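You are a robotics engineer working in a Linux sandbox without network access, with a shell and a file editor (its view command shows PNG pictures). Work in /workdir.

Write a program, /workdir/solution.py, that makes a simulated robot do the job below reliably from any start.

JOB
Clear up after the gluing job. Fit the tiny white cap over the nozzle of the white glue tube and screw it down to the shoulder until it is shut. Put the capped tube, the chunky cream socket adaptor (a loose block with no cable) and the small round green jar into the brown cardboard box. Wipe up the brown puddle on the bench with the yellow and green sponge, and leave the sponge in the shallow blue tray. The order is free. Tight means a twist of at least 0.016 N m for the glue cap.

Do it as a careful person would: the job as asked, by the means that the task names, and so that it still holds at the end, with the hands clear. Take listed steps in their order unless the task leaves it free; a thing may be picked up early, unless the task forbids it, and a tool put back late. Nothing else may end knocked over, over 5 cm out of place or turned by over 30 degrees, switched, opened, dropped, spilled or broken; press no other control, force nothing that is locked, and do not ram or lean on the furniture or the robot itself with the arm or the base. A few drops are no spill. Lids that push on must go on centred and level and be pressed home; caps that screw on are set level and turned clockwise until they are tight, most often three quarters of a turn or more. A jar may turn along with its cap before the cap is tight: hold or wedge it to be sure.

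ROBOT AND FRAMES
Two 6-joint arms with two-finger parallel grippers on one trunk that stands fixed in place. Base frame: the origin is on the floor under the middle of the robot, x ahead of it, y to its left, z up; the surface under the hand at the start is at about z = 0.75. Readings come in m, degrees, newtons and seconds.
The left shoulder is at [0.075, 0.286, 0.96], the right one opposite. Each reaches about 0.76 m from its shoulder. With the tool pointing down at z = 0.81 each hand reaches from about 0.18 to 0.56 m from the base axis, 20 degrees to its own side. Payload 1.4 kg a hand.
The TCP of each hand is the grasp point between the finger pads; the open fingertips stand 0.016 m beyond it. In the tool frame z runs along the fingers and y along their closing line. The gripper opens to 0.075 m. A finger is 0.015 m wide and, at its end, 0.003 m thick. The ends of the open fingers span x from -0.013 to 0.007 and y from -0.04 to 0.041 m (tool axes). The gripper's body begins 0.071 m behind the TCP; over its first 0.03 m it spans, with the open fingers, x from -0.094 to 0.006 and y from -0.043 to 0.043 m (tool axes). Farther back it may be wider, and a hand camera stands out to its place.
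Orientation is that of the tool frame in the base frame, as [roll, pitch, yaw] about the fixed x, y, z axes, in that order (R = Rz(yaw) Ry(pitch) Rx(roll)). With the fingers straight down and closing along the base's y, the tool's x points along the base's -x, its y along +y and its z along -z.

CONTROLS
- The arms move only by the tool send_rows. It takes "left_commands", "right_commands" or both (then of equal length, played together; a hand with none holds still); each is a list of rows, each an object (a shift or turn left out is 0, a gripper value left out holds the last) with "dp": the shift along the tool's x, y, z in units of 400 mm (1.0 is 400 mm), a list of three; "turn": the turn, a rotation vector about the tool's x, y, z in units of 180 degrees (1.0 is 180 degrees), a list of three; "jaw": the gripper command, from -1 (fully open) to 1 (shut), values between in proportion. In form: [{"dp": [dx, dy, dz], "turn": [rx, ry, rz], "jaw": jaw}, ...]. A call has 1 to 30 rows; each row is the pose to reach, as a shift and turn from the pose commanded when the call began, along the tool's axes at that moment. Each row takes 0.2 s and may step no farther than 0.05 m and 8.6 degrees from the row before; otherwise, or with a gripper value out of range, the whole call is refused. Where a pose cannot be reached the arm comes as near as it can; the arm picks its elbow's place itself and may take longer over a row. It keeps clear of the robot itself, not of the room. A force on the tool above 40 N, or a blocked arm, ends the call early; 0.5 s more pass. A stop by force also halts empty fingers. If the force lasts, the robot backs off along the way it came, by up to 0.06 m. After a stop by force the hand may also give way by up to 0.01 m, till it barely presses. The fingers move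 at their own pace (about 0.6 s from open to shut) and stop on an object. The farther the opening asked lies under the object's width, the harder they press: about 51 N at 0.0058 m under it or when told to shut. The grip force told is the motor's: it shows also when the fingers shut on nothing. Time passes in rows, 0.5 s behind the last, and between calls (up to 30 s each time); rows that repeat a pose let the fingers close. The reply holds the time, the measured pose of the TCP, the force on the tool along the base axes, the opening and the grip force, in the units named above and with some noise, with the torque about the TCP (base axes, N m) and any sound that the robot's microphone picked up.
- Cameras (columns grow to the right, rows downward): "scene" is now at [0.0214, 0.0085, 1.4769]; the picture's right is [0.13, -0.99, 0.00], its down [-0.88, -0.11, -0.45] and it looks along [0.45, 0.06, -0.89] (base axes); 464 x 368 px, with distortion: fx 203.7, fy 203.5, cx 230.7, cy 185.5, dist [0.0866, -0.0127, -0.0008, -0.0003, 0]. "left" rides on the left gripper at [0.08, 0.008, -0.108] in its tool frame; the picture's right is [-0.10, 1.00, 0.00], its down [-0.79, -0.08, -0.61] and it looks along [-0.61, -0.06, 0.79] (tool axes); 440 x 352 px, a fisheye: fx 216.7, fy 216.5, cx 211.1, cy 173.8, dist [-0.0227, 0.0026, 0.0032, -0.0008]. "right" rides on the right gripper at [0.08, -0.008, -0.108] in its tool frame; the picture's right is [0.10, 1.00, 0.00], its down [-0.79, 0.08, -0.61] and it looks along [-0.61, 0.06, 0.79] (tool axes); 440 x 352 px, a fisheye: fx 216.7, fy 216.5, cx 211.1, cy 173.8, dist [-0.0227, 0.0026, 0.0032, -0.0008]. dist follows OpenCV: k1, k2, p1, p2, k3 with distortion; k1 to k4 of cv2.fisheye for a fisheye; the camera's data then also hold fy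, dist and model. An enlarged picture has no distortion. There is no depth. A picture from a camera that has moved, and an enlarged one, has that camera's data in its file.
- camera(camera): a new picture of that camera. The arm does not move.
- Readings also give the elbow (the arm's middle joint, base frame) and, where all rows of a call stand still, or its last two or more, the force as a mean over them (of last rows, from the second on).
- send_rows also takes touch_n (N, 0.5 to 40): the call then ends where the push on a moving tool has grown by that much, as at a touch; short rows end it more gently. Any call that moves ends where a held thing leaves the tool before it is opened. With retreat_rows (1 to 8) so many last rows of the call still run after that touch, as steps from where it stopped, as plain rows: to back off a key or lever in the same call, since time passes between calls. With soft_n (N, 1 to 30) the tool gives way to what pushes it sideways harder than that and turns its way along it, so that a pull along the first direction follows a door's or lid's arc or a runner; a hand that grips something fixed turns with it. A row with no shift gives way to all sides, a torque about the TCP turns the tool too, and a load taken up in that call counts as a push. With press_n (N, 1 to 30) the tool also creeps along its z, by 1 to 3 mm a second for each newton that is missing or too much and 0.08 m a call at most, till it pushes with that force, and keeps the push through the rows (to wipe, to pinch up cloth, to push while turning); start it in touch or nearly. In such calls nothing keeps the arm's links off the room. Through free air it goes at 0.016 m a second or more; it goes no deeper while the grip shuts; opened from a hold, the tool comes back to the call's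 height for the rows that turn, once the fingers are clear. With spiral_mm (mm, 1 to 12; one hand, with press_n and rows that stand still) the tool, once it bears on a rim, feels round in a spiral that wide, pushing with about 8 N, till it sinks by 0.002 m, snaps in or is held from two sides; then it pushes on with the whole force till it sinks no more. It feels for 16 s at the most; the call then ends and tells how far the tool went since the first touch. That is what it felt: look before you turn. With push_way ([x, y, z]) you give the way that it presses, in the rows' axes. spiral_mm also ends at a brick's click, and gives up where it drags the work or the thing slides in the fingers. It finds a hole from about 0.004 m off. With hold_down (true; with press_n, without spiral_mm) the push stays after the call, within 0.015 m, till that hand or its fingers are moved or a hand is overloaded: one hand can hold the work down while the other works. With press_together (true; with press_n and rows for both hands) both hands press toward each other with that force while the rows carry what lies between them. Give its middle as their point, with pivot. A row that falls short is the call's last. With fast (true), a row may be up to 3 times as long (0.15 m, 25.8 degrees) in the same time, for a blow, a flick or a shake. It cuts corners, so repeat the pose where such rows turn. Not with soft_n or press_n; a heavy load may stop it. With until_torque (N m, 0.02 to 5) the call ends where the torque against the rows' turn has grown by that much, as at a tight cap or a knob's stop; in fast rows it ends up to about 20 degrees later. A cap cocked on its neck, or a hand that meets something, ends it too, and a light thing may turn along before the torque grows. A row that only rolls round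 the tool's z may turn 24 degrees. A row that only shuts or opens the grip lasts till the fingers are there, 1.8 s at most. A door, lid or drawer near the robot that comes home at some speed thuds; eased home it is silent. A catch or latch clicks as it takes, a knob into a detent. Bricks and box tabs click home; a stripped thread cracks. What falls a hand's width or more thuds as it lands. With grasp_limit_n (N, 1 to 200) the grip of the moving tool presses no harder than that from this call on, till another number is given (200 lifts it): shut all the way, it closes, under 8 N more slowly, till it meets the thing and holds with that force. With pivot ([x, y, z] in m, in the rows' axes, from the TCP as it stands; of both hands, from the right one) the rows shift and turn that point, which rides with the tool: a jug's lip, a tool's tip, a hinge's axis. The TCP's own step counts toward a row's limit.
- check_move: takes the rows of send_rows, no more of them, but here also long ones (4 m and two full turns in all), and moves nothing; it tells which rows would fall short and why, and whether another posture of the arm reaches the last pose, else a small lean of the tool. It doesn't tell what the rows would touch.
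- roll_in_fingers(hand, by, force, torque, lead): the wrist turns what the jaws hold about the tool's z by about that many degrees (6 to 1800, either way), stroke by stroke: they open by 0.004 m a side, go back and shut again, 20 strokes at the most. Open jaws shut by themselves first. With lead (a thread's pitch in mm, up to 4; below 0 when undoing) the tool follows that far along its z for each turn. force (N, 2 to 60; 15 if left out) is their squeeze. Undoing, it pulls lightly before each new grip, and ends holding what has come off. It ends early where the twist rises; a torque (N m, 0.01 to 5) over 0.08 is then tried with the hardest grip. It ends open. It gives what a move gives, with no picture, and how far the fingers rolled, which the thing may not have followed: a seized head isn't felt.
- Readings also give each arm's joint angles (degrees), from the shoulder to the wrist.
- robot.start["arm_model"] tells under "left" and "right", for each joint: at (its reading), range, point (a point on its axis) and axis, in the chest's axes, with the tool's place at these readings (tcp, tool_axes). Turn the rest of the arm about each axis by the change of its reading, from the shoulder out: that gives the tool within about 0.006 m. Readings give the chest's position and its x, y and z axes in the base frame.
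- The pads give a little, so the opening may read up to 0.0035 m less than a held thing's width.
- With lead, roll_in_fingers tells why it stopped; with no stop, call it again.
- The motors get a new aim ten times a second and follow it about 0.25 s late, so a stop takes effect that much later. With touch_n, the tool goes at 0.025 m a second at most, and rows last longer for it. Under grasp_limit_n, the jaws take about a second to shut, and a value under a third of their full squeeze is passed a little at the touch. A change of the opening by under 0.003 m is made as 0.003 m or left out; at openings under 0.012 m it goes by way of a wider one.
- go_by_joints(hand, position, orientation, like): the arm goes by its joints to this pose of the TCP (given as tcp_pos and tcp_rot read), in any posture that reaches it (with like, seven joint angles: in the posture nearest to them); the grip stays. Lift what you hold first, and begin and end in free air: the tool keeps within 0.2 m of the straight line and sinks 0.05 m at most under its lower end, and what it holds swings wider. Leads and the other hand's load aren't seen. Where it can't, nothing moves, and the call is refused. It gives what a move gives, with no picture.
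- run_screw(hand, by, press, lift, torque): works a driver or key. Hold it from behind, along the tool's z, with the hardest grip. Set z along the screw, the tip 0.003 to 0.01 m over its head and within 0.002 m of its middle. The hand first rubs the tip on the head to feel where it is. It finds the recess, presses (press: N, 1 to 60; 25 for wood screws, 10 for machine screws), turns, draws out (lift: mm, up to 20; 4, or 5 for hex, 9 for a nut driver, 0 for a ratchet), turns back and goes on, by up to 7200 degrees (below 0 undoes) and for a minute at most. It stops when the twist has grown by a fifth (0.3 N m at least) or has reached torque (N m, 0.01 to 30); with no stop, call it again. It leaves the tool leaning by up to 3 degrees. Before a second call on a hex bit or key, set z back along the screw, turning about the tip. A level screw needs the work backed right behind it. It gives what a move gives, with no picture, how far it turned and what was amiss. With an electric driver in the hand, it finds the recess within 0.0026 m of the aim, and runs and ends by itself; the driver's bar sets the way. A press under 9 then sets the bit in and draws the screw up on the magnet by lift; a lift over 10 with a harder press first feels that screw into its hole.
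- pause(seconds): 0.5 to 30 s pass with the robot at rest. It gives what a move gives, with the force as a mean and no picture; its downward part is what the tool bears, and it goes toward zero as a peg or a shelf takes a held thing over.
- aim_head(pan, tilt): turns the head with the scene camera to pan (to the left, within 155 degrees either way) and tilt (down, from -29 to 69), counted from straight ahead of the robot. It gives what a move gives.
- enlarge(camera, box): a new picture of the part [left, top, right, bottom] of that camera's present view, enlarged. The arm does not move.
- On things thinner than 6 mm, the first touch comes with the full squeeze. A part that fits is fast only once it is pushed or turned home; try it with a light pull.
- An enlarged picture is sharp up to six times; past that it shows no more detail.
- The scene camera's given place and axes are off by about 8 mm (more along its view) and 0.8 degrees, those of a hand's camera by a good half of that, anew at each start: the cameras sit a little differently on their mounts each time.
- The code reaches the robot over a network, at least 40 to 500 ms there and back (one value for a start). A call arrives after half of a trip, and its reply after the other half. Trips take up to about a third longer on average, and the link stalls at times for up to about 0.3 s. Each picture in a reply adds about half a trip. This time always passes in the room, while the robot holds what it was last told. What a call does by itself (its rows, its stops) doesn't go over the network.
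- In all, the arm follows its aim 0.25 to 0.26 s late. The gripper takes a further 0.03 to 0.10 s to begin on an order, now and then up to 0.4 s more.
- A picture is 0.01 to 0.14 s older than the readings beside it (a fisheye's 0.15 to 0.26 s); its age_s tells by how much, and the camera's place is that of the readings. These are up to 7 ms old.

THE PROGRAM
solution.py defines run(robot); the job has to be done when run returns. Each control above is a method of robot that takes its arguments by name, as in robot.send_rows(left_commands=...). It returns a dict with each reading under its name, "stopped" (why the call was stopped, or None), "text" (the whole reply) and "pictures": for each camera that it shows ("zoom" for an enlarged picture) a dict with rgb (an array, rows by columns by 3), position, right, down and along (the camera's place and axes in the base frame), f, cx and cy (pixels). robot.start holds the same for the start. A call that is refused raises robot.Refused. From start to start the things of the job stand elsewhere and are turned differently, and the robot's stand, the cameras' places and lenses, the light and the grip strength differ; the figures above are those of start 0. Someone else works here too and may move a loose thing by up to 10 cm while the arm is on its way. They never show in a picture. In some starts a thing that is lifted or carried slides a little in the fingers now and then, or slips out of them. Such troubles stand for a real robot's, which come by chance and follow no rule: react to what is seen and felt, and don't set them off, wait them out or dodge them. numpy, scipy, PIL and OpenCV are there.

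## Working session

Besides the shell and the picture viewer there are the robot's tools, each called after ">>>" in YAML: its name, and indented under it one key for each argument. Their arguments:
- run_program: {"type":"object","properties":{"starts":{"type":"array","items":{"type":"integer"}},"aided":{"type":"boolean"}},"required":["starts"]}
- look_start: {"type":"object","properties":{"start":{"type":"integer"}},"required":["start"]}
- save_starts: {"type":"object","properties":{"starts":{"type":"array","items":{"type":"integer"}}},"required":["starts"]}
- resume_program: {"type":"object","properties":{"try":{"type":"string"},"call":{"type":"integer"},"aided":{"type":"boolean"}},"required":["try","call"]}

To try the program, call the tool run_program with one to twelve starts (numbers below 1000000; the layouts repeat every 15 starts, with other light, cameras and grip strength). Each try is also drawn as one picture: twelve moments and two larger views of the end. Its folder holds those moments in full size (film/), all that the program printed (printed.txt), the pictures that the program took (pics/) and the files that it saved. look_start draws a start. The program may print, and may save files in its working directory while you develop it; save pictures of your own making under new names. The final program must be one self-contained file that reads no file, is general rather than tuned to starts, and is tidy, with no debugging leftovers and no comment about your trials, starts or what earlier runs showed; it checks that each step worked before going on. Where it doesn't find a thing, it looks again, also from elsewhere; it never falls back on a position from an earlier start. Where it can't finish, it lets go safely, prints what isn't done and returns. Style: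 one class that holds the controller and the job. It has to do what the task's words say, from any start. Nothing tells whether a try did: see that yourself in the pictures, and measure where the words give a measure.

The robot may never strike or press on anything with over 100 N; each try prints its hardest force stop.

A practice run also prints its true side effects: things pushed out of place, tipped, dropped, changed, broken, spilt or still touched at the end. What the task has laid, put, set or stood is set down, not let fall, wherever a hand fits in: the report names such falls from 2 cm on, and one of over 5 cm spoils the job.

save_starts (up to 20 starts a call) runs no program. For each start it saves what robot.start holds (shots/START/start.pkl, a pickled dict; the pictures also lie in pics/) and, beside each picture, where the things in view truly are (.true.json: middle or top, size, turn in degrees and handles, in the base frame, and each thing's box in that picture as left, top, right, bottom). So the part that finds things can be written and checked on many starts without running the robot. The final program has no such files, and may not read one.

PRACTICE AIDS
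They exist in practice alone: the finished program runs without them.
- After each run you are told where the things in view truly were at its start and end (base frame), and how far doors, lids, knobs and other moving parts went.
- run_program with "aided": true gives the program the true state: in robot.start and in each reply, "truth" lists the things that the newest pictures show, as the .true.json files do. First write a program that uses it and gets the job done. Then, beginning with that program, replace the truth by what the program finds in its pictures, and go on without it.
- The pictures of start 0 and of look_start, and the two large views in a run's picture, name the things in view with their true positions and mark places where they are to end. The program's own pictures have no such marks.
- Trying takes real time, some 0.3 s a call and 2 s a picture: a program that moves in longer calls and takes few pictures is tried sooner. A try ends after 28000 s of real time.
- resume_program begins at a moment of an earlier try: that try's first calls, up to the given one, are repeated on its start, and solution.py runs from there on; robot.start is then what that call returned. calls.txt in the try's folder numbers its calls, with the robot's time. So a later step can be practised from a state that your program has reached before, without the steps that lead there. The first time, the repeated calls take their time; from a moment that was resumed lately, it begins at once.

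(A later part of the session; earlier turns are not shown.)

View /tmp/a.png

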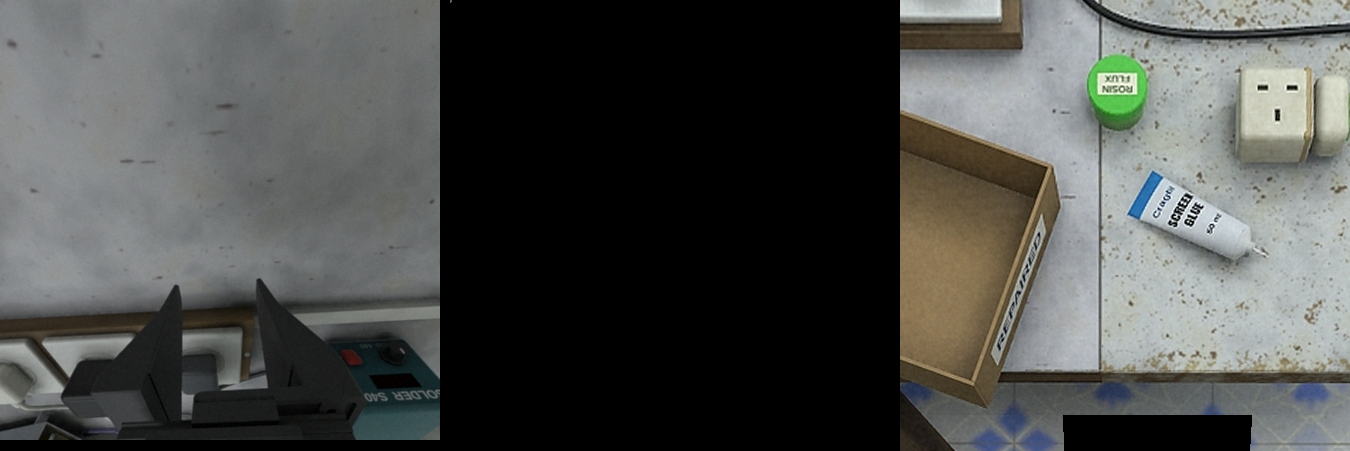

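```bash
cd /workdir/dev; wc -l p[0-8]_*.py dev.py; cat mk.sh rs.sh e13.py; cat p0_head.py
```

```text
  420 p0_head.py
  195 p1_core.py
  130 p2_fing.py
   81 p3_move.py
   91 p4_plan.py
  158 p5_hand.py
   38 p6_wipe.py
  178 p7_cap.py
   70 p8_run.py
  107 dev.py
 1468 total
#!/bin/bash
cd /workdir/dev; cat p[0-8]_*.py dev.py "$@" > ../solution.py; python3 -m py_compile ../solution.py
#!/bin/bash
# rs.sh RUN CALL : build a solution that resumes at that checkpoint
d=$(ls -d /workdir/runs/$1* | head -1)
printf "def run(robot):\n    job = Dev.resume(robot, '%s/cp%03d.pkl')[0]\n    ${3:-pass}\n    job.run()\n" $d $2 > /workdir/dev/e_rs.py
/workdir/dev/mk.sh e_rs.py
def run(robot):
    Dev(robot).run()
"""Clears a repair bench after a gluing job: caps the glue tube, boxes three things and wipes up a puddle.

Poses are (position, rotation matrix) pairs. The head camera's top view of the bench defines the working frame.
The arms' own readings are some degrees off, so each hand is located in that frame by matching what its camera
sees of the bench against the top view.
"""
from collections import Counter, namedtuple
from types import SimpleNamespace

import cv2
import numpy as np
from scipy import ndimage, optimize
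from scipy.spatial.transform import Rotation

HANDS = ('left', 'right')
CARGO = ('tube', 'adaptor', 'jar')
BENCH = 0.75
AREA = (0.20, 0.72, -0.58, 0.56)
PIXEL = 0.0008
REACH = 0.6
UP = np.array([0.0, 0.0, 1.0])
DOWN = np.diag([-1.0, 1.0, -1.0])
ORIGIN = SimpleNamespace(pos=np.zeros(3), yaw=0.0)
PARK = {'left': (np.array([0.22, 0.47, 1.0]), DOWN), 'right': (np.array([0.22, -0.50, 1.0]), DOWN)}
FULL_OPENING = 0.075
TIP = 0.016
JOINT_LAG = np.radians([0.2, 0.68, 0.32, 0.25, 0.34, 0.3])
JOINT_SAG = np.radians([0.0, -0.1, -0.04, 0.0, 0.0, 0.0])
# How far off the joints' zeros, the place and turn of the working frame and the turn of a hand's camera may be.
DOUBT = np.r_[np.radians([1, 1, 1.5, 3, 3, 3]), 0.012, 0.012, 0.008, np.radians([0.8] * 3 + [0.6] * 3)]
SIZE = {'tube': (0.114, 0.039, 0.026), 'cap': (0.012, 0.012, 0.019), 'adaptor': (0.084, 0.054, 0.038),
        'jar': (0.046, 0.046, 0.026), 'sponge': (0.09, 0.06, 0.032), 'tray': (0.11, 0.08, 0.018), 'box': (0.2, 0.17, 0.06),
        'upright': (0.15, 0.05, 0.16)}
# Log colours against the bench's white (red less green, green less blue, brightness), and how far each may stray.
COLOURS = {'green': ((-0.65, 0.8, -0.5), (0.33, 0.38, 0.7)), 'moss': ((-0.48, 0.31, -0.95), (0.24, 0.2, 0.6)),
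           'blue': ((-0.46, -0.36, -0.7), (0.33, 0.22, 1.1)), 'azure': ((-0.8, -0.4, -0.6), (0.45, 0.22, 0.7)),
           'card': ((0.19, 0.34, -0.75), (0.11, 0.17, 0.9)), 'cream': ((0.035, 0.16, -0.15), (0.08, 0.11, 1.0)),
           'black': ((0.0, 0.0, -2.2), (0.3, 0.3, 1.3)), 'dark': ((0.05, 0.1, -1.8), (0.5, 0.6, 1.3)), 'tan': ((0.14, 0.36, -0.45), (0.1, 0.17, 0.6)),
           'brown': ((0.38, 0.68, -1.0), (0.22, 0.36, 0.7))}
# Each thing's coloured parts, in millimetres: middle along and across, length, width (0: round), foot and top.
PARTS = {'jar': [('green', 0, 0, 45, 0, 15, 25)], 'sponge': [('moss', 0, 0, 92, 62, 29, 31)],
         'tray': [('blue', 0, 0, 109, 79, 0, 18)], 'box': [('card', 0, 0, 200, 170, 0, 60)],
         'tube': [('azure', -51, 0, 9, 38, 2.5, 2.5), ('print', -13.5, 0, 19, 21, 15.5, 15.5)],
         'adaptor': [('cream', -15, 0, 54, 52, 2, 36), ('tan', 7, 0, 4, 50, 37, 37), ('dark', -27.6, 10.6, 7.6, 3.6, 36, 36),
                     ('dark', -5.6, 10.6, 7.6, 3.6, 36, 36), ('dark', -16.6, -10, 4, 9, 36, 36)]}
LEAST_MATCH = {'jar': 0.4, 'sponge': 0.5, 'tray': 0.45, 'box': 0.35, 'tube': 0.36, 'adaptor': 0.3, 'cap': 0.55}
# Where along a thing and how high over its foot the fingertips go, the opening on the way in, the squeeze, and the
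# least and the greatest width in a good hold.
Grip = namedtuple('Grip', 'along height opening force least most')
GRIPS = {'sponge': Grip(0.0, 0.012, 0.075, 8, 0.02, 0.059), 'jar': Grip(0.0, 0.007, 0.07, 25, 0.039, 0.051),
         'adaptor': Grip(-0.003, 0.009, 0.075, 35, 0.045, 0.06), 'tube': Grip(0.005, 0.004, 0.06, 20, 0.022, 0.038),
         'cap': Grip(0.0, 0.0085, 0.025, 15, 0.003, 0.012)}
STATION = np.array([0.38, -0.13, 0.86])
TUBE_RIM, TUBE_AXIS = np.array([0.035, 0.0, 0.013]), np.array([0.99, 0.0, 0.14])
NECK_TOP = 0.0094
CAP_SUNK = 0.0048
CAP_LOOSE, CAP_SHUT, PITCH = 0.0074, 0.0054, 0.002
# The tube's rim in the right tool's frame while its fingers hold the shut cap by the collar, and their opening before that.
COLLAR_HOLD, CAP_OPENING = np.array([0.001, 0.0, 0.0205]), 0.034
TIGHT_TWIST = 0.035
SHOULDER = [('rim', -1, 0, 12.8, -175, -15), ('rim', -1, 0, 12.8, 5, 165)]
NOZZLE_ABOVE = SHOULDER + [('rim', 1, 5.9, 4.4, -70, 70), ('rim', -1, 9.4, 4.4, -80, 80), ('wall', 1, 12, 1.15, 22, 0.75)]
TUBE_BELOW = [('rim', 0, 0, 12.7, -85, 85), ('rim', 0, 0, 12.7, -40, 40), ('wall', 0, -8, 13.2, -1, 12.8)]
NOZZLE_BELOW = TUBE_BELOW + [('wall', 0, 16, 1.0, 22.5, 0.72), ('rim', 0, 23.1, 0.7, -50, 50)]
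CAP_STANDING = [('rim', -1, 4.2, 5.65, -140, 140), ('rim', -1, 19, 2.0, -180, 158), ('rim', 1, 7.1, 2.5, -80, 80),
                ('wall', 1, 8, 2.5, 17, 2.1)]
CAP_HELD = [('rim', 0, 0, 5.65, -75, 75), ('rim', 0, 23.8, 2.0, -180, 158)]
CAP_SIDE = [('wall', 0, 0.5, 5.65, 8.5, 5.65), ('rim', 0, 9, 5.65, -80, 80), ('rim', 0, 0, 5.65, -80, 80)]
CAP_MOUTH = [('rim', 1, 0, 4.45, -180, -10), ('rim', 1, 0, 4.45, 0, 170), ('wall', 0, 0.5, 5.65, 8.5, 5.65),
             ('rim', 0, 9, 5.65, -80, 80)]


def unit(v):
    v = np.asarray(v, float)
    return v / np.linalg.norm(v, axis=-1, keepdims=True)


def rotation(vector):
    return Rotation.from_rotvec(np.reshape(vector, (-1, 3))).as_matrix().reshape(np.shape(vector) + (3,))


def rotvec(matrix):
    return Rotation.from_matrix(np.reshape(matrix, (-1, 3, 3))).as_rotvec().reshape(np.shape(matrix)[:-1])


def turn(axis, degrees):
    return rotation(unit(axis) * np.radians(degrees)[..., None])


def heading(degrees):
    return turn(UP, degrees)[..., 0]


def frame(z, x):
    """The rotation with this z axis whose x axis lies nearest to x."""
    z = unit(z)
    x = unit(np.asarray(x, float) - z * np.dot(x, z))
    return np.array([x, np.cross(z, x), z]).T


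def make_view(picture):
    axes = np.array([picture['right'], picture['down'], picture['along']]).T
    lens = np.array([[picture['f'], 0, picture['cx']], [0, picture.get('fy', picture['f']), picture['cy']], [0, 0, 1.0]])
    return SimpleNamespace(rgb=picture['rgb'], pos=np.array(picture['position'], float), lens=lens,
                           rot=Rotation.from_matrix(axes).as_matrix(), model=picture.get('model'),
                           dist=np.array(picture.get('dist', np.zeros(4)), float))


def placed(view, pos, rot):
    return SimpleNamespace(**{**vars(view), 'pos': pos, 'rot': rot})


def project(view, points):
    points = np.asarray(points, float)
    local = (points.reshape(-1, 3) - view.pos) @ view.rot
    k = view.dist
    if view.model == 'fisheye':
        r = np.hypot(local[:, 0], local[:, 1]) + 1e-12
        t = np.arctan2(r, local[:, 2])
        xy = local[:, :2] * (t * np.polyval([k[3], k[2], k[1], k[0], 1], t * t) / r)[:, None]
    else:
        xy = local[:, :2] / np.maximum(local[:, 2:], 1e-6)
        if view.model:
            r2 = np.minimum((xy ** 2).sum(1), 4)
            xy = xy * np.polyval([k[1], k[0], 1], r2)[:, None]
    return (xy * np.diag(view.lens)[:2] + view.lens[:2, 2]).reshape(points.shape[:-1] + (2,))


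def rays(view, pixels):
    pixels = np.asarray(pixels, float)
    undistort = cv2.fisheye.undistortPoints if view.model == 'fisheye' else cv2.undistortPoints
    flat = undistort(np.ascontiguousarray(pixels.reshape(-1, 1, 2)), view.lens, view.dist).reshape(-1, 2)
    return unit(np.c_[flat, np.ones(len(flat))] @ view.rot.T).reshape(pixels.shape[:-1] + (3,))


def on_plane(view, pixels, height):
    ray = rays(view, pixels)
    return view.pos + ray * (height - view.pos[2]) / ray[..., 2:]


def plan_points(pixels, area=AREA, pixel=PIXEL, height=BENCH):
    pixels = np.asarray(pixels, float)
    return np.stack([area[1] - pixels[..., 1] * pixel, area[3] - pixels[..., 0] * pixel,
                     np.full(pixels.shape[:-1], height)], -1)


def plan_pixels(points, area=AREA, pixel=PIXEL):
    points = np.asarray(points, float)
    return np.stack([area[3] - points[..., 1], area[1] - points[..., 0]], -1) / pixel


def top_view(view, area=AREA, pixel=PIXEL, height=BENCH, image=None):
    """The picture (or an image made from it) laid onto a level plane, and the mask of the part that it covers."""
    rows, cols = round((area[1] - area[0]) / pixel), round((area[3] - area[2]) / pixel)
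    grid = np.stack(np.meshgrid(np.arange(cols), np.arange(rows)), -1)
    uv = project(view, plan_points(grid, area, pixel, height)).astype(np.float32)
    seen = (uv > 1).all(-1) & (uv < np.array(view.rgb.shape[1::-1]) - 2).all(-1)
    uv[~seen] = -9
    return cv2.remap(view.rgb if image is None else image, uv[..., 0], uv[..., 1], cv2.INTER_CUBIC), seen


def gray(rgb):
    return cv2.cvtColor(rgb, cv2.COLOR_RGB2GRAY)


def sample(image, pixels):
    """The image's values at these pixels (any array shape, last axis u and v)."""
    flat = np.float32(pixels).reshape(-1, pixels.shape[-2], 2)
    values = cv2.remap(image, flat[..., 0], flat[..., 1], cv2.INTER_LINEAR, borderMode=cv2.BORDER_REPLICATE)
    return values.reshape(pixels.shape[:-1] + image.shape[2:])


def search(score, start, spread, rounds=14, count=300):
    """Maximises a score, which takes one parameter set per row, by narrowing a cloud of guesses."""
    random = np.random.default_rng(0)
    mean, cover = np.array(start, float), np.diag(np.square(spread))
    best, top = mean, -np.inf
    for _ in range(rounds):
        guesses = mean + random.standard_normal((count, len(mean))) @ np.linalg.cholesky(cover).T
        guesses[0], guesses[1] = best, mean
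        values = score(guesses)
        order = np.argsort(-values)[:count // 10]
        best, top = guesses[order[0]], values[order[0]]
        mean = guesses[order].mean(0)
        cover = 0.3 * cover + 0.7 * np.cov(guesses[order].T)
    return best, float(top)


def log_gray(view, blur):
    return cv2.GaussianBlur(np.log(np.float32(gray(view.rgb)) + 8), (0, 0), blur)


def contrast(view, image, points, outward, gap):
    """How much higher the image is just outside each edge point than just inside it."""
    return sample(image, project(view, points + outward * gap)) - sample(image, project(view, points - outward * gap))


def round_body(view, base, axis, shape, count=16):
    """Edge points, their outward directions and their signs for bodies of revolution, one per row of base and axis.

    A shape lists its edges in millimetres. A rim is (height, radius, from, to), in degrees from the side that faces
    the camera; a wall is (height, radius, height, radius) and gives both sides of the outline. The sign is 1 where
    the outside is the brighter, -1 where it is the darker and 0 where it may be either.
    """
    side = unit(np.cross(axis, view.pos - base))[:, None]
    base, axis = base[:, None], axis[:, None]
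    front = np.cross(side, axis)
    points, outward, signs = [], [], []
    for kind, sign, *sizes in shape:
        if kind == 'rim':
            angle = np.radians(np.linspace(sizes[2], sizes[3], count))[:, None]
            radial = np.cos(angle) * front + np.sin(angle) * side
            points.append(base + (sizes[0] * axis + sizes[1] * radial) / 1000)
            across = unit(np.cross(np.cross(axis, radial), points[-1] - view.pos))
            outward.append(across * np.sign((across * radial).sum(-1, keepdims=True)))
        else:
            profile = np.tile(np.linspace(sizes[:2], sizes[2:], count // 2), (2, 1)) / 1000
            outward.append(np.repeat([1, -1], count // 2)[:, None] * side)
            points.append(base + profile[:, :1] * axis + profile[:, 1:] * outward[-1])
        signs += [sign] * count
    return np.concatenate(points, 1), np.concatenate(outward, 1), np.array(signs)


def edge_match(view, image, points, outward, signs, gap, scale=0.12):
    step = np.tanh(contrast(view, image, points, outward, gap) / scale)
    return np.where(signs, signs * step, np.abs(step) * 1.3 - 0.3).mean(-1)


def fit_round(view, shape, base, axis, spread, tilt, gaps=(0.001, 0.0003), scale=0.12):
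    """Lays a body of revolution onto the picture, near a guess. Returns its base, its axis and the match, up to 1.

    The spread is the guess's uncertainty along the base axes, or a matrix whose rows are its main directions.
    """
    reach = spread if np.ndim(spread) == 2 else np.diag(np.broadcast_to(spread, 3))
    lean = frame(axis, view.rot[:, 0])[:, :2].T * np.radians(np.broadcast_to(tilt, 2))[:, None]
    change, width, count = np.zeros(5), 1.0, 1500

    def score(changes):
        edges = round_body(view, base + changes[:, :3] @ reach, unit(axis + changes[:, 3:] @ lean), shape)
        return edge_match(view, image, *edges, gap, scale) - 0.004 * (changes ** 2).sum(1)

    for gap in gaps:
        image = log_gray(view, 0.5 * gap * view.lens[0, 0] / np.linalg.norm(view.pos - base))
        narrow = np.minimum(width / np.maximum(np.linalg.norm(reach, axis=1), 1e-9), 1)
        change, quality = search(score, change, np.r_[narrow, [1.0 if width == 1 else 0.5] * 2], 10, count)
        width, count = gap, 300
    return base + change[:3] @ reach, unit(axis + change[3:] @ lean), quality


def overhead(image, pos):
    """A top view of the bench, made from pictures taken at one place, as the picture of a camera there."""
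    focal, middle = (pos[2] - BENCH) / PIXEL, plan_pixels(pos)
    return SimpleNamespace(rgb=image, pos=pos, rot=frame(-UP, (0, -1, 0)), model=None, dist=np.zeros(4),
                           lens=np.array([[focal, 0, middle[0]], [0, focal, middle[1]], [0, 0, 1]]))


def tones(view):
    image = np.log(np.float32(view.rgb) + 8)
    light = image.mean(-1)
    low, high = np.percentile(light, (75, 95))
    image -= np.median(image[(light >= low) & (light <= high)], 0)
    return np.dstack([image[..., 0] - image[..., 1], image[..., 1] - image[..., 2], image.mean(-1)])


def likeness(view, colour):
    """How like this colour each pixel is, from 0 to 1."""
    known = vars(view).setdefault('likeness', {})
    if colour == 'print' and colour not in known:
        strokes = cv2.morphologyEx(tones(view)[..., 2], cv2.MORPH_BLACKHAT, np.ones((7, 7)))
        known[colour] = cv2.morphologyEx(np.clip(strokes * 3 - 0.6, 0, 1), cv2.MORPH_CLOSE, np.ones((9, 9)))
    if colour not in known:
        middle, stray = np.float32(COLOURS[colour])
        known[colour] = 1 / (1 + (((cv2.GaussianBlur(tones(view), (0, 0), 0.7) - middle) / stray) ** 2).sum(-1) ** 3)
    return known[colour]


def blurred(view, image, pos, size):
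    return cv2.GaussianBlur(image, (0, 0), size * view.lens[0, 0] / ((pos - view.pos) @ view.rot[:, 2]))


def outline(part):
    """Points round a part's top, in its thing's frame, and their outward directions."""
    x, y, length, width, _, top = np.array(part[1:]) / 1000
    if not width:
        outward = heading(np.arange(0, 360, 10))
        return (x, y, top) + outward * length / 2, outward
    count = round(20 * length / (length + width))
    outward = np.repeat(heading(np.arange(0, 360, 90)), [20 - count, count] * 2, 0)
    along = np.concatenate([np.linspace(-0.85, 0.85, n + 2)[1:-1] * (n + 1) / n for n in [20 - count, count] * 2])
    return (x, y, top) + (outward + along[:, None] * np.cross(UP, outward)) * (length / 2, width / 2, 0), outward


def fit_thing(view, name, pos, yaw, seen=None):
    """Lays a thing's coloured parts onto the picture, near a guess. Returns it, with the match (up to 1).

    Edges count only where the mask of the seen part, if there is one, is set.
    """
    parts = [(*outline(part), (part[6] - part[5]) / 1000, min(part[3], part[4] or part[3]) / 2000) for part in PARTS[name]]

    def score(changes):
        total, rot = 1.0, np.swapaxes(turn(UP, yaw + changes[:, 2]), 1, 2)
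        for (points, outward, height, half), image in zip(parts, images):
            points = pos + changes[:, None, :3] * (1, 1, 0) + (1 + changes[:, None, 3:]) * points @ rot
            outward = outward @ rot
            points[..., 2] -= height * (((view.pos - points) * outward).sum(-1) > 0)
            inside, outside = project(view, points - outward * min(gap, half)), project(view, points + outward * gap)
            step = sample(image, inside) - sample(image, outside)
            if seen is not None:
                weight = sample(seen, inside) * sample(seen, outside)
                step = step * weight / np.maximum(weight.mean(-1, keepdims=True), 0.35)
            total = total * (np.maximum(step.mean(-1), 0) + 0.02)
        return total ** (1 / len(parts)) - 20 * changes[:, 3] ** 2

    change, reach = np.zeros(4), np.array([0.008, 0.008, 12, 0.01])
    for gap, count in ((0.006, 600), (0.002, 200)):
        images = [blurred(view, likeness(view, part[0]), pos, min(gap, sizes[3]) / 2) for part, sizes in zip(PARTS[name], parts)]
        change, match = search(score, change, reach, 8, count)
        reach = np.minimum(reach, (0.003, 0.003, 4, 1))
    return SimpleNamespace(pos=pos + change[:3] * (1, 1, 0), yaw=yaw + change[2], match=match)


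def scan(view, name):
    """Rough places and turns at which the picture looks like a thing, anywhere on the bench."""
    pixel, yaws, total = 0.003, np.arange(0, 360 if len(PARTS[name]) > 1 else 180, 10), 1.0
    half = int(np.hypot(*SIZE[name][:2]) / 2 / pixel) + 6
    grid = np.stack(np.meshgrid(*[np.arange(half, -half - 1, -1) * pixel] * 2, [0], indexing='ij'), -1)[:, :, 0]
    for colour, *sizes in PARTS[name]:
        x, y, length, width, *levels = np.array(sizes) / 1000
        image, scores = cv2.GaussianBlur(likeness(view, colour), (0, 0), 1.5), []
        layer = np.minimum(*[top_view(view, pixel=pixel, height=BENCH + level, image=image)[0] for level in levels])
        for yaw in yaws:
            beyond = (np.abs((grid @ turn(UP, yaw))[..., :2] - (x, y)) - (length / 2, (width or length) / 2)).max(-1)
            inside = np.clip(0.5 - beyond / pixel, 0, 1)
            around = (beyond < 0.012) * (1 - inside)
            scores.append(cv2.filter2D(layer, -1, np.float32(inside / inside.sum() - around / around.sum())))
        total = total * (np.maximum(scores, 0) + 0.02)
    best, found = total.max(0), []
    for _ in range(3):
        row, col = np.unravel_index(best.argmax(), best.shape)
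        found.append((plan_points((col, row), pixel=pixel), float(yaws[total[:, row, col].argmax()])))
        cv2.circle(best, (int(col), int(row)), 10, -1.0, -1)
    return found


def locate(view, name, old=None):
    """The best sight of a thing anywhere in the picture, its old place included, or None."""
    guesses = scan(view, name) + ([(np.r_[old.pos[:2], BENCH], old.yaw)] if old else [])
    if name == 'box':
        guesses.append((guesses[0][0], guesses[0][1] + 90))
    best = max((fit_thing(view, name, *guess) for guess in guesses), key=lambda thing: thing.match)
    return best if best.match > LEAST_MATCH[name] else None


def carried(pos, yaw, local_pos, local_rot):
    """A pose that is given in a thing's frame, in the working frame. Takes one or many of each."""
    rot = turn(UP, yaw)
    return pos + (rot @ local_pos[..., None])[..., 0], rot @ local_rot


def footprint(name):
    """Points round a thing's foot, in its own frame."""
    length, width = np.multiply(SIZE[name][:2], 1000)
    points = outline((None, 0, 0, length, width * (length != width), 0, 0))[0][::2]
    return points if length == width else np.r_[points, corners(name, ORIGIN)[::2]]


def corners(name, thing):
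    signs = np.array([(x, y, z) for x in (-0.5, 0.5) for y in (-0.5, 0.5) for z in (0, 1)])
    return thing.pos + (signs * SIZE[name]) @ turn(UP, thing.yaw).T


def covered(plan, things):
    """The mask of the parts of the top view that these things hide."""
    mask = np.zeros(plan.rgb.shape[:2], np.uint8)
    for name, thing in things.items():
        cv2.fillConvexPoly(mask, cv2.convexHull(np.int32(project(plan, corners(name, thing)))), 1)
    return mask


def bare_bench(plan):
    """The mask of the largest pale and colourless patch of the top view."""
    pale = np.uint8((np.abs(tones(plan) - (0, 0, -0.1)) < (0.1, 0.14, 0.45)).all(-1))
    pale[:round((AREA[1] - REACH) / PIXEL)] = 0
    _, labels, stats, _ = cv2.connectedComponentsWithStats(cv2.medianBlur(pale, 11), connectivity=4)
    bare = labels == 1 + stats[1:, cv2.CC_STAT_AREA].argmax()
    _, labels, stats, _ = cv2.connectedComponentsWithStats(np.uint8(~bare))
    return np.uint8(bare | (stats[labels, cv2.CC_STAT_AREA] * PIXEL ** 2 < 0.0005))


def specks(plan, mask, count):
    """Places of small colourless marks on the bench; its brown stains cancel out."""
    shade = cv2.GaussianBlur(tones(plan) @ np.float32((1.2, 1.2, 1)), (0, 0), 0.8)
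    level = np.uint8(np.clip(170 + 100 * shade, 0, 255))
    relief = np.float32(level) - cv2.medianBlur(level, 31)
    strength = cv2.GaussianBlur(np.maximum(relief, 0), (0, 0), 5) * cv2.GaussianBlur(np.maximum(-relief, 0), (0, 0), 5) * mask
    found = []
    for _ in range(count):
        row, col = np.unravel_index(strength.argmax(), strength.shape)
        found.append(plan_points((col, row)))
        cv2.circle(strength, (int(col), int(row)), 20, 0.0, -1)
    return found


def hand_points(opening):
    """Points on the outside of a hand, in its tool frame: first the fingertips' four, last the body's 24."""
    points = [(x, side * (opening / 2 + 0.005 - 0.14 * z), z) for z in np.linspace(0.015, -0.06, 7) for side in (1, -1)
              for x in (min(0.6 * z, 1.14 * z) - 0.013, 0.005 + min(0.13 * z, 0.27 * z))]
    points += [(x, y, z) for x in (-0.094, -0.044, 0.006) for y in (-0.046, 0, 0.046) for z in (-0.071, -0.11)]
    points += [(x, y, z) for x, z in ((0.07, -0.098), (0.1, -0.125), (-0.044, -0.2)) for y in (-0.025, 0.025)]
    return np.array(points)


def block_distance(points, name, thing):
    """Distances from the block that a thing takes up. The box and the tray are hollow to a set of points that begins in them."""
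    size = np.array(SIZE[name])
    beyond = np.abs((points - thing.pos - UP * size[2] / 2) @ turn(UP, thing.yaw)) - size / 2
    if name in ('box', 'tray'):
        outside = beyond[..., :2].max(-1, keepdims=True)
        beyond[..., :2] = np.where(outside[..., :1, :] < 0, [-1, 0] * outside - (0.004, 1), beyond[..., :2])
    return np.linalg.norm(np.maximum(beyond, 0), axis=-1) + np.minimum(beyond.max(-1), 0)
```

```bash
cd /workdir/dev; cat p1_core.py p2_fing.py
```

```text
class Job:
    def __init__(self, robot):
        self.robot = robot
        self.state = dict(robot.start)
        self.command = {hand: self.reading(hand) for hand in HANDS}
        self.jaw = {hand: -1.0 for hand in HANDS}
        self.offset = {hand: (np.zeros(3), np.eye(3)) for hand in HANDS}
        self.lag = {hand: JOINT_LAG for hand in HANDS}
        self.arm = {hand: self.arm_model(hand) for hand in HANDS}
        self.eye = {hand: make_view(robot.start['pictures'][hand]) for hand in HANDS}
        self.mount = {}
        for hand, view in self.eye.items():
            pos, rot = self.reading(hand)
            self.mount[hand] = (rot.T @ (view.pos - pos), rot.T @ view.rot)
        self.sift = cv2.SIFT_create(contrastThreshold=0.01)
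        self.sightings = {hand: [] for hand in HANDS}
        self.head = None
        self.stirred = False
        self.things = {}
        self.packed = {}
        self.to_turn = None
        self.tight = False
        self.load = {hand: None for hand in HANDS}

    # ---- arms

    def call(self, control, **arguments):
        if self.stirred and arguments.get('camera') in HANDS:  # a hand's pictures are older than its readings
            self.robot.pause(seconds=0.5)
        reply = getattr(self.robot, control)(**arguments)
        self.state.update(reply)
        self.stirred = control in ('send_rows', 'go_by_joints')
        return reply

    def reading(self, hand):
        rot = Rotation.from_euler('xyz', self.state[hand + '_tcp_rot'], degrees=True).as_matrix()
        return np.array(self.state[hand + '_tcp_pos'], float), rot

    def pose(self, hand):
        """Where the tool is in the working frame."""
        (pos, rot), (shift, twist) = self.reading(hand), self.offset[hand]
        return pos + shift, rot @ twist

    def as_read(self, hand, pos, rot):
        shift, twist = self.offset[hand]
        return np.asarray(pos, float) - shift, rot @ twist.T

    def width(self, hand):
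        return self.state[hand + '_width']

    def arm_model(self, hand):
        model, chest = self.state['arm_model'][hand], np.array(self.state['chest position'])
        at, limits, points, axes = (np.delete(np.array(model[key]), 2, 0) for key in ('at', 'range', 'point', 'axis'))
        limits[2, 0] = 27.0
        return SimpleNamespace(at=np.radians(at), limits=np.radians(limits), points=points + chest, axes=unit(axes),
                               pos=model['tcp'] + chest,
                               rot=Rotation.from_matrix(np.array(model['tool_axes']).T).as_matrix())

    def forward(self, hand, angles):
        """The tool's position and rotation, and each joint's point and axis, for one or many sets of angles."""
        arm, points, axes = self.arm[hand], [], []
        steps = rotation((angles - arm.at)[..., None] * arm.axes)
        rot, shift = np.broadcast_to(np.eye(3), angles.shape[:-1] + (3, 3)), 0.0
        for joint, (point, axis) in enumerate(zip(arm.points, arm.axes)):
            points.append(rot @ point + shift)
            axes.append(rot @ axis)
            rot = rot @ steps[..., joint, :, :]
            shift = points[-1] - rot @ point
        return rot @ arm.pos + shift, rot @ arm.rot, np.stack(points, -2), np.stack(axes, -2)

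    def inverse(self, hand, pos, rot, angles):
        """Joint angles, near the given ones, at which the tool reads so, and whether they get there."""
        for _ in range(25):
            at, now, points, axes = self.forward(hand, angles)
            error = np.concatenate([pos - at, 0.2 * rotvec(rot @ np.swapaxes(now, -1, -2))], -1)
            reached = np.linalg.norm(error, axis=-1) < 5e-5
            if reached.all():
                break
            effect = np.concatenate([np.cross(axes, at[..., None, :] - points), 0.2 * axes], -1)
            step = np.linalg.solve(effect @ np.swapaxes(effect, -1, -2) + 1e-5 * np.eye(6), effect @ error[..., None])[..., 0]
            step *= 0.5 / np.maximum(np.abs(step).max(-1, keepdims=True), 0.5)
            angles = np.clip(angles + step, *self.arm[hand].limits.T)
        return angles, reached

    def solve(self, hand, pos, rot):
        """Joint angles for one or many working-frame poses, and whether each is within reach."""
        pos, rot = self.as_read(hand, pos, rot)
        out = pos - 0.2 * rot[..., 2] - 0.044 * rot[..., 0] - self.arm[hand].points[0]
        bearing = np.arctan2(out[..., 1], out[..., 0])
        roll = (bearing - np.arctan2(rot[..., 1, 1], rot[..., 0, 1]) + 1.5 * np.pi) % (2 * np.pi) - np.pi
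        seed = np.radians([0, 45, 80, 45, 90, 0]) + np.zeros(bearing.shape + (6,))
        mirror = self.arm[hand].axes[0, 2]
        seed[..., 0], seed[..., 5] = mirror * bearing, mirror * np.clip(roll, -2, 2)
        return self.inverse(hand, pos, rot, seed)

    def angles(self, hand):
        """The joint angles at which the arm's model gives the tool's reading."""
        return self.inverse(hand, *self.reading(hand), np.radians(np.delete(self.state[hand + '_joint angles'], 2)))[0]

    def flaws(self, hand, angles):
        """How the tool's place and turn change with each of the errors in DOUBT."""
        pos, rot, points, axes = self.forward(hand, angles)
        none, each = np.zeros((3, 3)), np.eye(3)
        return np.block([[np.cross(axes, pos - points).T, each, none, none], [axes.T, none, each, rot]])

    def expect(self, hand, angles):
        """Sets the hand's offset to what its sightings so far foretell at these joint angles."""
        effects, seen = [np.diag(1 / DOUBT)], [np.zeros(len(DOUBT))]
        for then, error in self.sightings[hand]:
            weight = np.repeat([500, 170], 3) / (0.3 + np.linalg.norm(angles - then))
            effects.append(self.flaws(hand, then) * weight[:, None])
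            seen.append(error * weight)
        error = self.flaws(hand, angles) @ np.linalg.lstsq(np.concatenate(effects), np.concatenate(seen), rcond=None)[0]
        self.offset[hand] = error[:3], rotation(error[3:] @ self.forward(hand, angles)[1])

    def play(self, hand, path, **options):
        """Sends a hand along a list of (position, rotation, jaw), given as readings. Tells whether a torque ended it."""
        for first in range(0, len(path), 30):
            (origin, axes), part = self.command[hand], path[first:first + 30]
            rows = [dict(dp=(axes.T @ (pos - origin) / 0.4).tolist(), turn=(rotvec(axes.T @ rot) / np.pi).tolist(),
                         jaw=float(jaw)) for pos, rot, jaw in part]
            reply = self.call('send_rows', **{hand + '_commands': rows}, **options)
            short = 'out of reach' in reply['text'] and 'row %d:' % len(rows) in reply['text']
            self.command[hand], self.jaw[hand] = self.reading(hand) if short else part[-1][:2], part[-1][2]
            if reply['stopped']:
                self.command = {each: self.reading(each) for each in HANDS}
            if reply['stopped'] and 'until_torque' in options:
                return 'torque' in reply['stopped']
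            if reply['stopped']:
                raise RuntimeError('the %s hand stopped: %s' % (hand, reply['stopped']))
        return False

    # ---- cameras

    def zoom(self, camera, box):
        return make_view(self.call('enlarge', camera=camera, box=[int(round(v)) for v in box])['pictures']['zoom'])

    def head_zoom(self, points):
        """An enlarged head picture that holds these points."""
        uv = project(self.head, points)
        middle, half = (uv.min(0) + uv.max(0)) / 2, max(np.ptp(uv, axis=0).max() / 2, 38)
        size = np.array(self.head.rgb.shape[1::-1])
        return self.zoom('scene', np.r_[np.maximum(middle - half, 0), np.minimum(middle + half, size)])

    def hand_view(self, hand, target, half):
        """An enlarged picture of a hand's camera round a point, placed in the working frame."""
        whole = placed(self.eye[hand], *self.camera_pose(hand))
        size = np.array(whole.rgb.shape[1::-1])
        middle = np.clip(project(whole, target), half, size - half)
        return placed(self.zoom(hand, np.r_[middle - half, middle + half]), *self.camera_pose(hand))

    def camera_pose(self, hand):
        (pos, rot), (place, axes) = self.pose(hand), self.mount[hand]
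        return pos + rot @ place, rot @ axes

    def register(self, hand, view):
        """Corrects the hand's pose, and the view's with it, by the bench marks that the view shows."""
        image, seen = top_view(view)
        if seen.sum() < 5000:
            return False
        keys, descriptors = self.sift.detectAndCompute(gray(image), cv2.erode(np.uint8(seen), np.ones((7, 7))))
        if len(keys) < 20:
            return False
        points = plan_points([key.pt for key in keys])
        near = np.flatnonzero(((self.landmarks > points.min(0) - 0.04) & (self.landmarks < points.max(0) + 0.04)).all(1))
        pairs = cv2.BFMatcher().knnMatch(descriptors, self.descriptors[near], k=2)
        pairs = np.array([(p[0].queryIdx, near[p[0].trainIdx]) for p in pairs
                          if len(p) == 2 and p[0].distance < 0.85 * p[1].distance]).reshape(-1, 2).astype(int)
        points, marks = points[pairs[:, 0]], self.landmarks[pairs[:, 1]]
        close = np.linalg.norm(points - marks, axis=1) < 0.06
        if close.sum() < 20:
            return False
        points, marks = points[close], marks[close]
        agree = cv2.findHomography(points[:, :2], marks[:, :2], cv2.RANSAC, 0.0009)[1].ravel() > 0
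        if agree.sum() < 20:
            return False
        local, marks = (points[agree] - view.pos) @ view.rot, marks[agree]

        def misfit(change):
            ray = local @ (cv2.Rodrigues(change[3:])[0] @ view.rot).T
            pos = view.pos + change[:3]
            hit = pos + ray * (BENCH - pos[2]) / ray[:, 2:]
            return np.r_[(hit - marks)[:, :2].ravel() / 0.0004, change[:3] / 0.01, change[3:] / 0.05]

        change = optimize.least_squares(misfit, np.zeros(6), loss='soft_l1', x_scale=0.01).x
        if np.linalg.norm(change[:3]) > 0.055 or np.linalg.norm(change[3:]) > 0.2 or np.median(np.abs(misfit(change))) > 1.5:
            return False
        view.pos, view.rot = view.pos + change[:3], cv2.Rodrigues(change[3:])[0] @ view.rot
        (place, axes), (pos, rot) = self.mount[hand], self.reading(hand)
        tool = view.rot @ axes.T
        self.offset[hand] = (view.pos - tool @ place - pos, rot.T @ tool)
        self.sightings[hand].append((self.angles(hand), np.r_[self.offset[hand][0], rotvec(tool @ rot.T)]))
        self.matched = int(agree.sum())
        return True

    def fit_fingers(self, hand, view):
        """The shift of the hand's camera, in tool axes, that lays the fingertips' outline onto the picture."""
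        points, outward = [], []
        for sign in (1, -1):
            face = np.array([0.0, sign * (self.width(hand) / 2 + 0.0004), TIP])
            for first, last, normal in (((6.5, 0, 0), (-3, 0, 0), (0, -1, 0)),
                                        ((7.1, 0.3, 0), (7.1, 1.0, 0), (1, 0, 0)),
                                        ((7.6, 1.3, 0), (7.6, 2.1, 0), (1, 0, 0)),
                                        ((6.8, 3.15, 0), (5.5, 3.8, 0), (0.45, 0.9, 0))):
                points.append(face + np.linspace(first, last, 8) * (0.001, 0.001 * sign, 0.001))
                outward += [np.multiply(normal, (1, sign, 1))] * 8
        points, outward = np.concatenate(points), np.array(outward)
        view, shift = placed(view, *self.mount[hand]), np.zeros(3)
        for gap, spread, count in ((0.0012, 0.004, 1500), (0.0004, 0.0007, 300)):
            image = log_gray(view, gap * 2000)
            shift, quality = search(lambda s: np.tanh(contrast(view, image, points - s[:, None], outward, gap) / 0.6).mean(1),
                                    shift, [spread] * 3, count=count)
        return shift, quality

    def survey(self):
        """Parks the arms, makes the top view of the bench and finds the things and the free room in it."""
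        for hand in HANDS:
            self.park(hand)
        if self.head is None:
            self.call('aim_head', pan=0, tilt=58)
            self.head = make_view(self.call('camera', camera='scene')['pictures']['scene'])
        image, edges = None, np.linspace(AREA[2], AREA[3], 4)
        for index in (0, 2, 1):
            tile, seen = top_view(self.head_zoom([(x, y, BENCH) for x in (AREA[0] + 0.04, AREA[1]) for y in edges[index:index + 2]]))
            image = tile if image is None else np.where(seen[..., None], tile, image)
        self.plan = overhead(image, self.head.pos)
        self.find_things()
        bare = bare_bench(self.plan) * (1 - covered(self.plan, self.things))
        self.room = cv2.distanceTransform(bare, cv2.DIST_L2, 3) * PIXEL
        keys, self.descriptors = self.sift.detectAndCompute(gray(image), bare)
        self.landmarks = plan_points([key.pt for key in keys])
        dark = cv2.morphologyEx(np.uint8(tones(self.plan)[..., 2] < -0.8), cv2.MORPH_OPEN, np.ones((45, 45)))
        dark[round((AREA[1] - 0.5) / PIXEL):] = 0
        dark[np.maximum(likeness(self.plan, 'card'), likeness(self.plan, 'moss')) + likeness(self.plan, 'blue') > 0.3] = 0
        self.to_tall = cv2.distanceTransform(1 - cv2.morphologyEx(dark, cv2.MORPH_OPEN, np.ones((31, 31))), cv2.DIST_L2, 3) * PIXEL
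        if self.to_turn is None:
            self.find_cap(self.plan, self.room > 0.006)
        self.find_puddle(bare)

    def find_things(self):
        old = self.things
        self.things = {name: thing for name in PARTS for thing in [locate(self.plan, name, old.get(name))] if thing}
        if 'box' in old and 'box' in self.things:
            self.things['box'].yaw -= 180 * round((self.things['box'].yaw - old['box'].yaw) / 180)
        sponge, tube = self.things.get('sponge'), self.things.get('tube')
        if sponge:
            tray = fit_thing(self.plan, 'tray', sponge.pos, sponge.yaw, 1 - np.float32(covered(self.plan, {'sponge': sponge})))
            if tray.match > max(LEAST_MATCH['tray'], getattr(self.things.get('tray'), 'match', 0)):
                self.things['tray'] = tray
        adaptor = self.things.get('adaptor')
        if tube and 'adaptor' not in self.packed:
            raised = self.head.pos + (tube.pos - self.head.pos) * (1 - SIZE['adaptor'][2] / (self.head.pos[2] - BENCH))
            if not adaptor or np.linalg.norm((raised - adaptor.pos)[:2]) < 0.025:
                tube = self.things['tube'] = fit_thing(self.plan, 'tube', raised, tube.yaw)
                self.things['adaptor'] = SimpleNamespace(pos=np.r_[tube.pos[:2], BENCH], yaw=tube.yaw)
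        for name in CARGO:
            self.note_packing(name)
        self.place_packed()

    def inside(self, name, container):
        """Whether a thing lies within the walls of the box or the tray."""
        if name not in self.things or container not in self.things:
            return False
        thing, around = self.things[name], self.things[container]
        points = (thing.pos + footprint(name) @ turn(UP, thing.yaw).T - around.pos) @ turn(UP, around.yaw)
        return bool((np.abs(points) < np.array(SIZE[container]) / 2 + 0.002)[:, :2].all())

    def note_packing(self, name):
        thing, box = self.things.get(name), self.things.get('box')
        if self.inside(name, 'box'):
            self.packed[name] = (thing.pos - box.pos) @ turn(UP, box.yaw), thing.yaw - box.yaw
        elif thing and box and getattr(thing, 'match', 0) > LEAST_MATCH[name] + 0.15:
            self.packed.pop(name, None)

    def place_packed(self):
        box = self.things.get('box')
        for name, (pos, yaw) in self.packed.items() if box else ():
            self.things[name] = SimpleNamespace(pos=box.pos + turn(UP, box.yaw) @ pos, yaw=box.yaw + yaw)

    def find_cap(self, plan, mask):
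        fits = [fit_round(plan, CAP_STANDING, pos, UP, (0.004, 0.004, 0), 0, (0.0015, 0.0008))
                for pos in specks(plan, mask, 14)]
        pos, _, match = max(fits, key=lambda fit: fit[2])
        if match > 0.7:
            self.things['cap'] = SimpleNamespace(pos=pos, yaw=0.0, match=match)

    def find_puddle(self, bare):
        """Notes the points of the brown patches that lie on the bench and are wider than its stains."""
        wet = (likeness(self.plan, 'brown') > 0.5) * (1 - covered(self.plan, self.things))
        labels, count = ndimage.label(cv2.morphologyEx(wet, cv2.MORPH_OPEN, np.ones((7, 7))))
        self.puddle = np.zeros((0, 3))
        for label in range(1, count + 1):
            patch = np.uint8(labels == label)
            border = cv2.dilate(patch, np.ones((25, 25))) > cv2.dilate(patch, np.ones((13, 13)))
            if bare[border].mean() > 0.6:
                self.puddle = np.r_[self.puddle, plan_points(np.argwhere(patch)[:, ::-1])]

    def look(self, hand, target=None):
        """A picture of the hand's camera, whole or enlarged round a point, by which the hand's pose is corrected."""
        if target is None:
            view = placed(make_view(self.call('camera', camera=hand)['pictures'][hand]), *self.camera_pose(hand))
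        else:
            view = self.hand_view(hand, target, 130)
        self.register(hand, view)
        return view

    def calibrate(self, hand):
        """Finds where the hand's camera sits, by the fingertips against a bare part of the bench."""
        grid = plan_points(np.argwhere(self.room[::25, ::25] > 0.02)[:, ::-1] * 25)
        spots = grid + UP * 0.06
        marks = (np.linalg.norm(grid[:, None, :2] - self.landmarks[:, :2], axis=-1) < 0.07).sum(1)
        behind = np.min([sample(self.room, plan_pixels(grid + (0.035, side, 0))[None])[0] for side in (-0.04, 0.04)], 0)
        cost = self.strain(hand, spots, np.broadcast_to(DOWN, (len(spots), 3, 3)), 0.05) - np.minimum(behind, 0.02) * 100 - np.minimum(marks, 300) / 300
        for _ in range(3):
            spot = spots[cost.argmin()]
            self.travel(hand, spot, DOWN, 0.05)
            self.grip(hand, 0.05)
            shift, match = self.fit_fingers(hand, self.hand_view(hand, self.pose(hand)[0], 75))
            if match > 0.6:
                self.mount[hand] = (self.mount[hand][0] + shift, self.mount[hand][1])
                if self.register(hand, self.hand_view(hand, spot - UP * 0.06, 130)):
                    return
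            cost += 3 * (np.linalg.norm(spots - spot, axis=1) < 0.04)
        raise RuntimeError('the %s hand could not be located' % hand)
```

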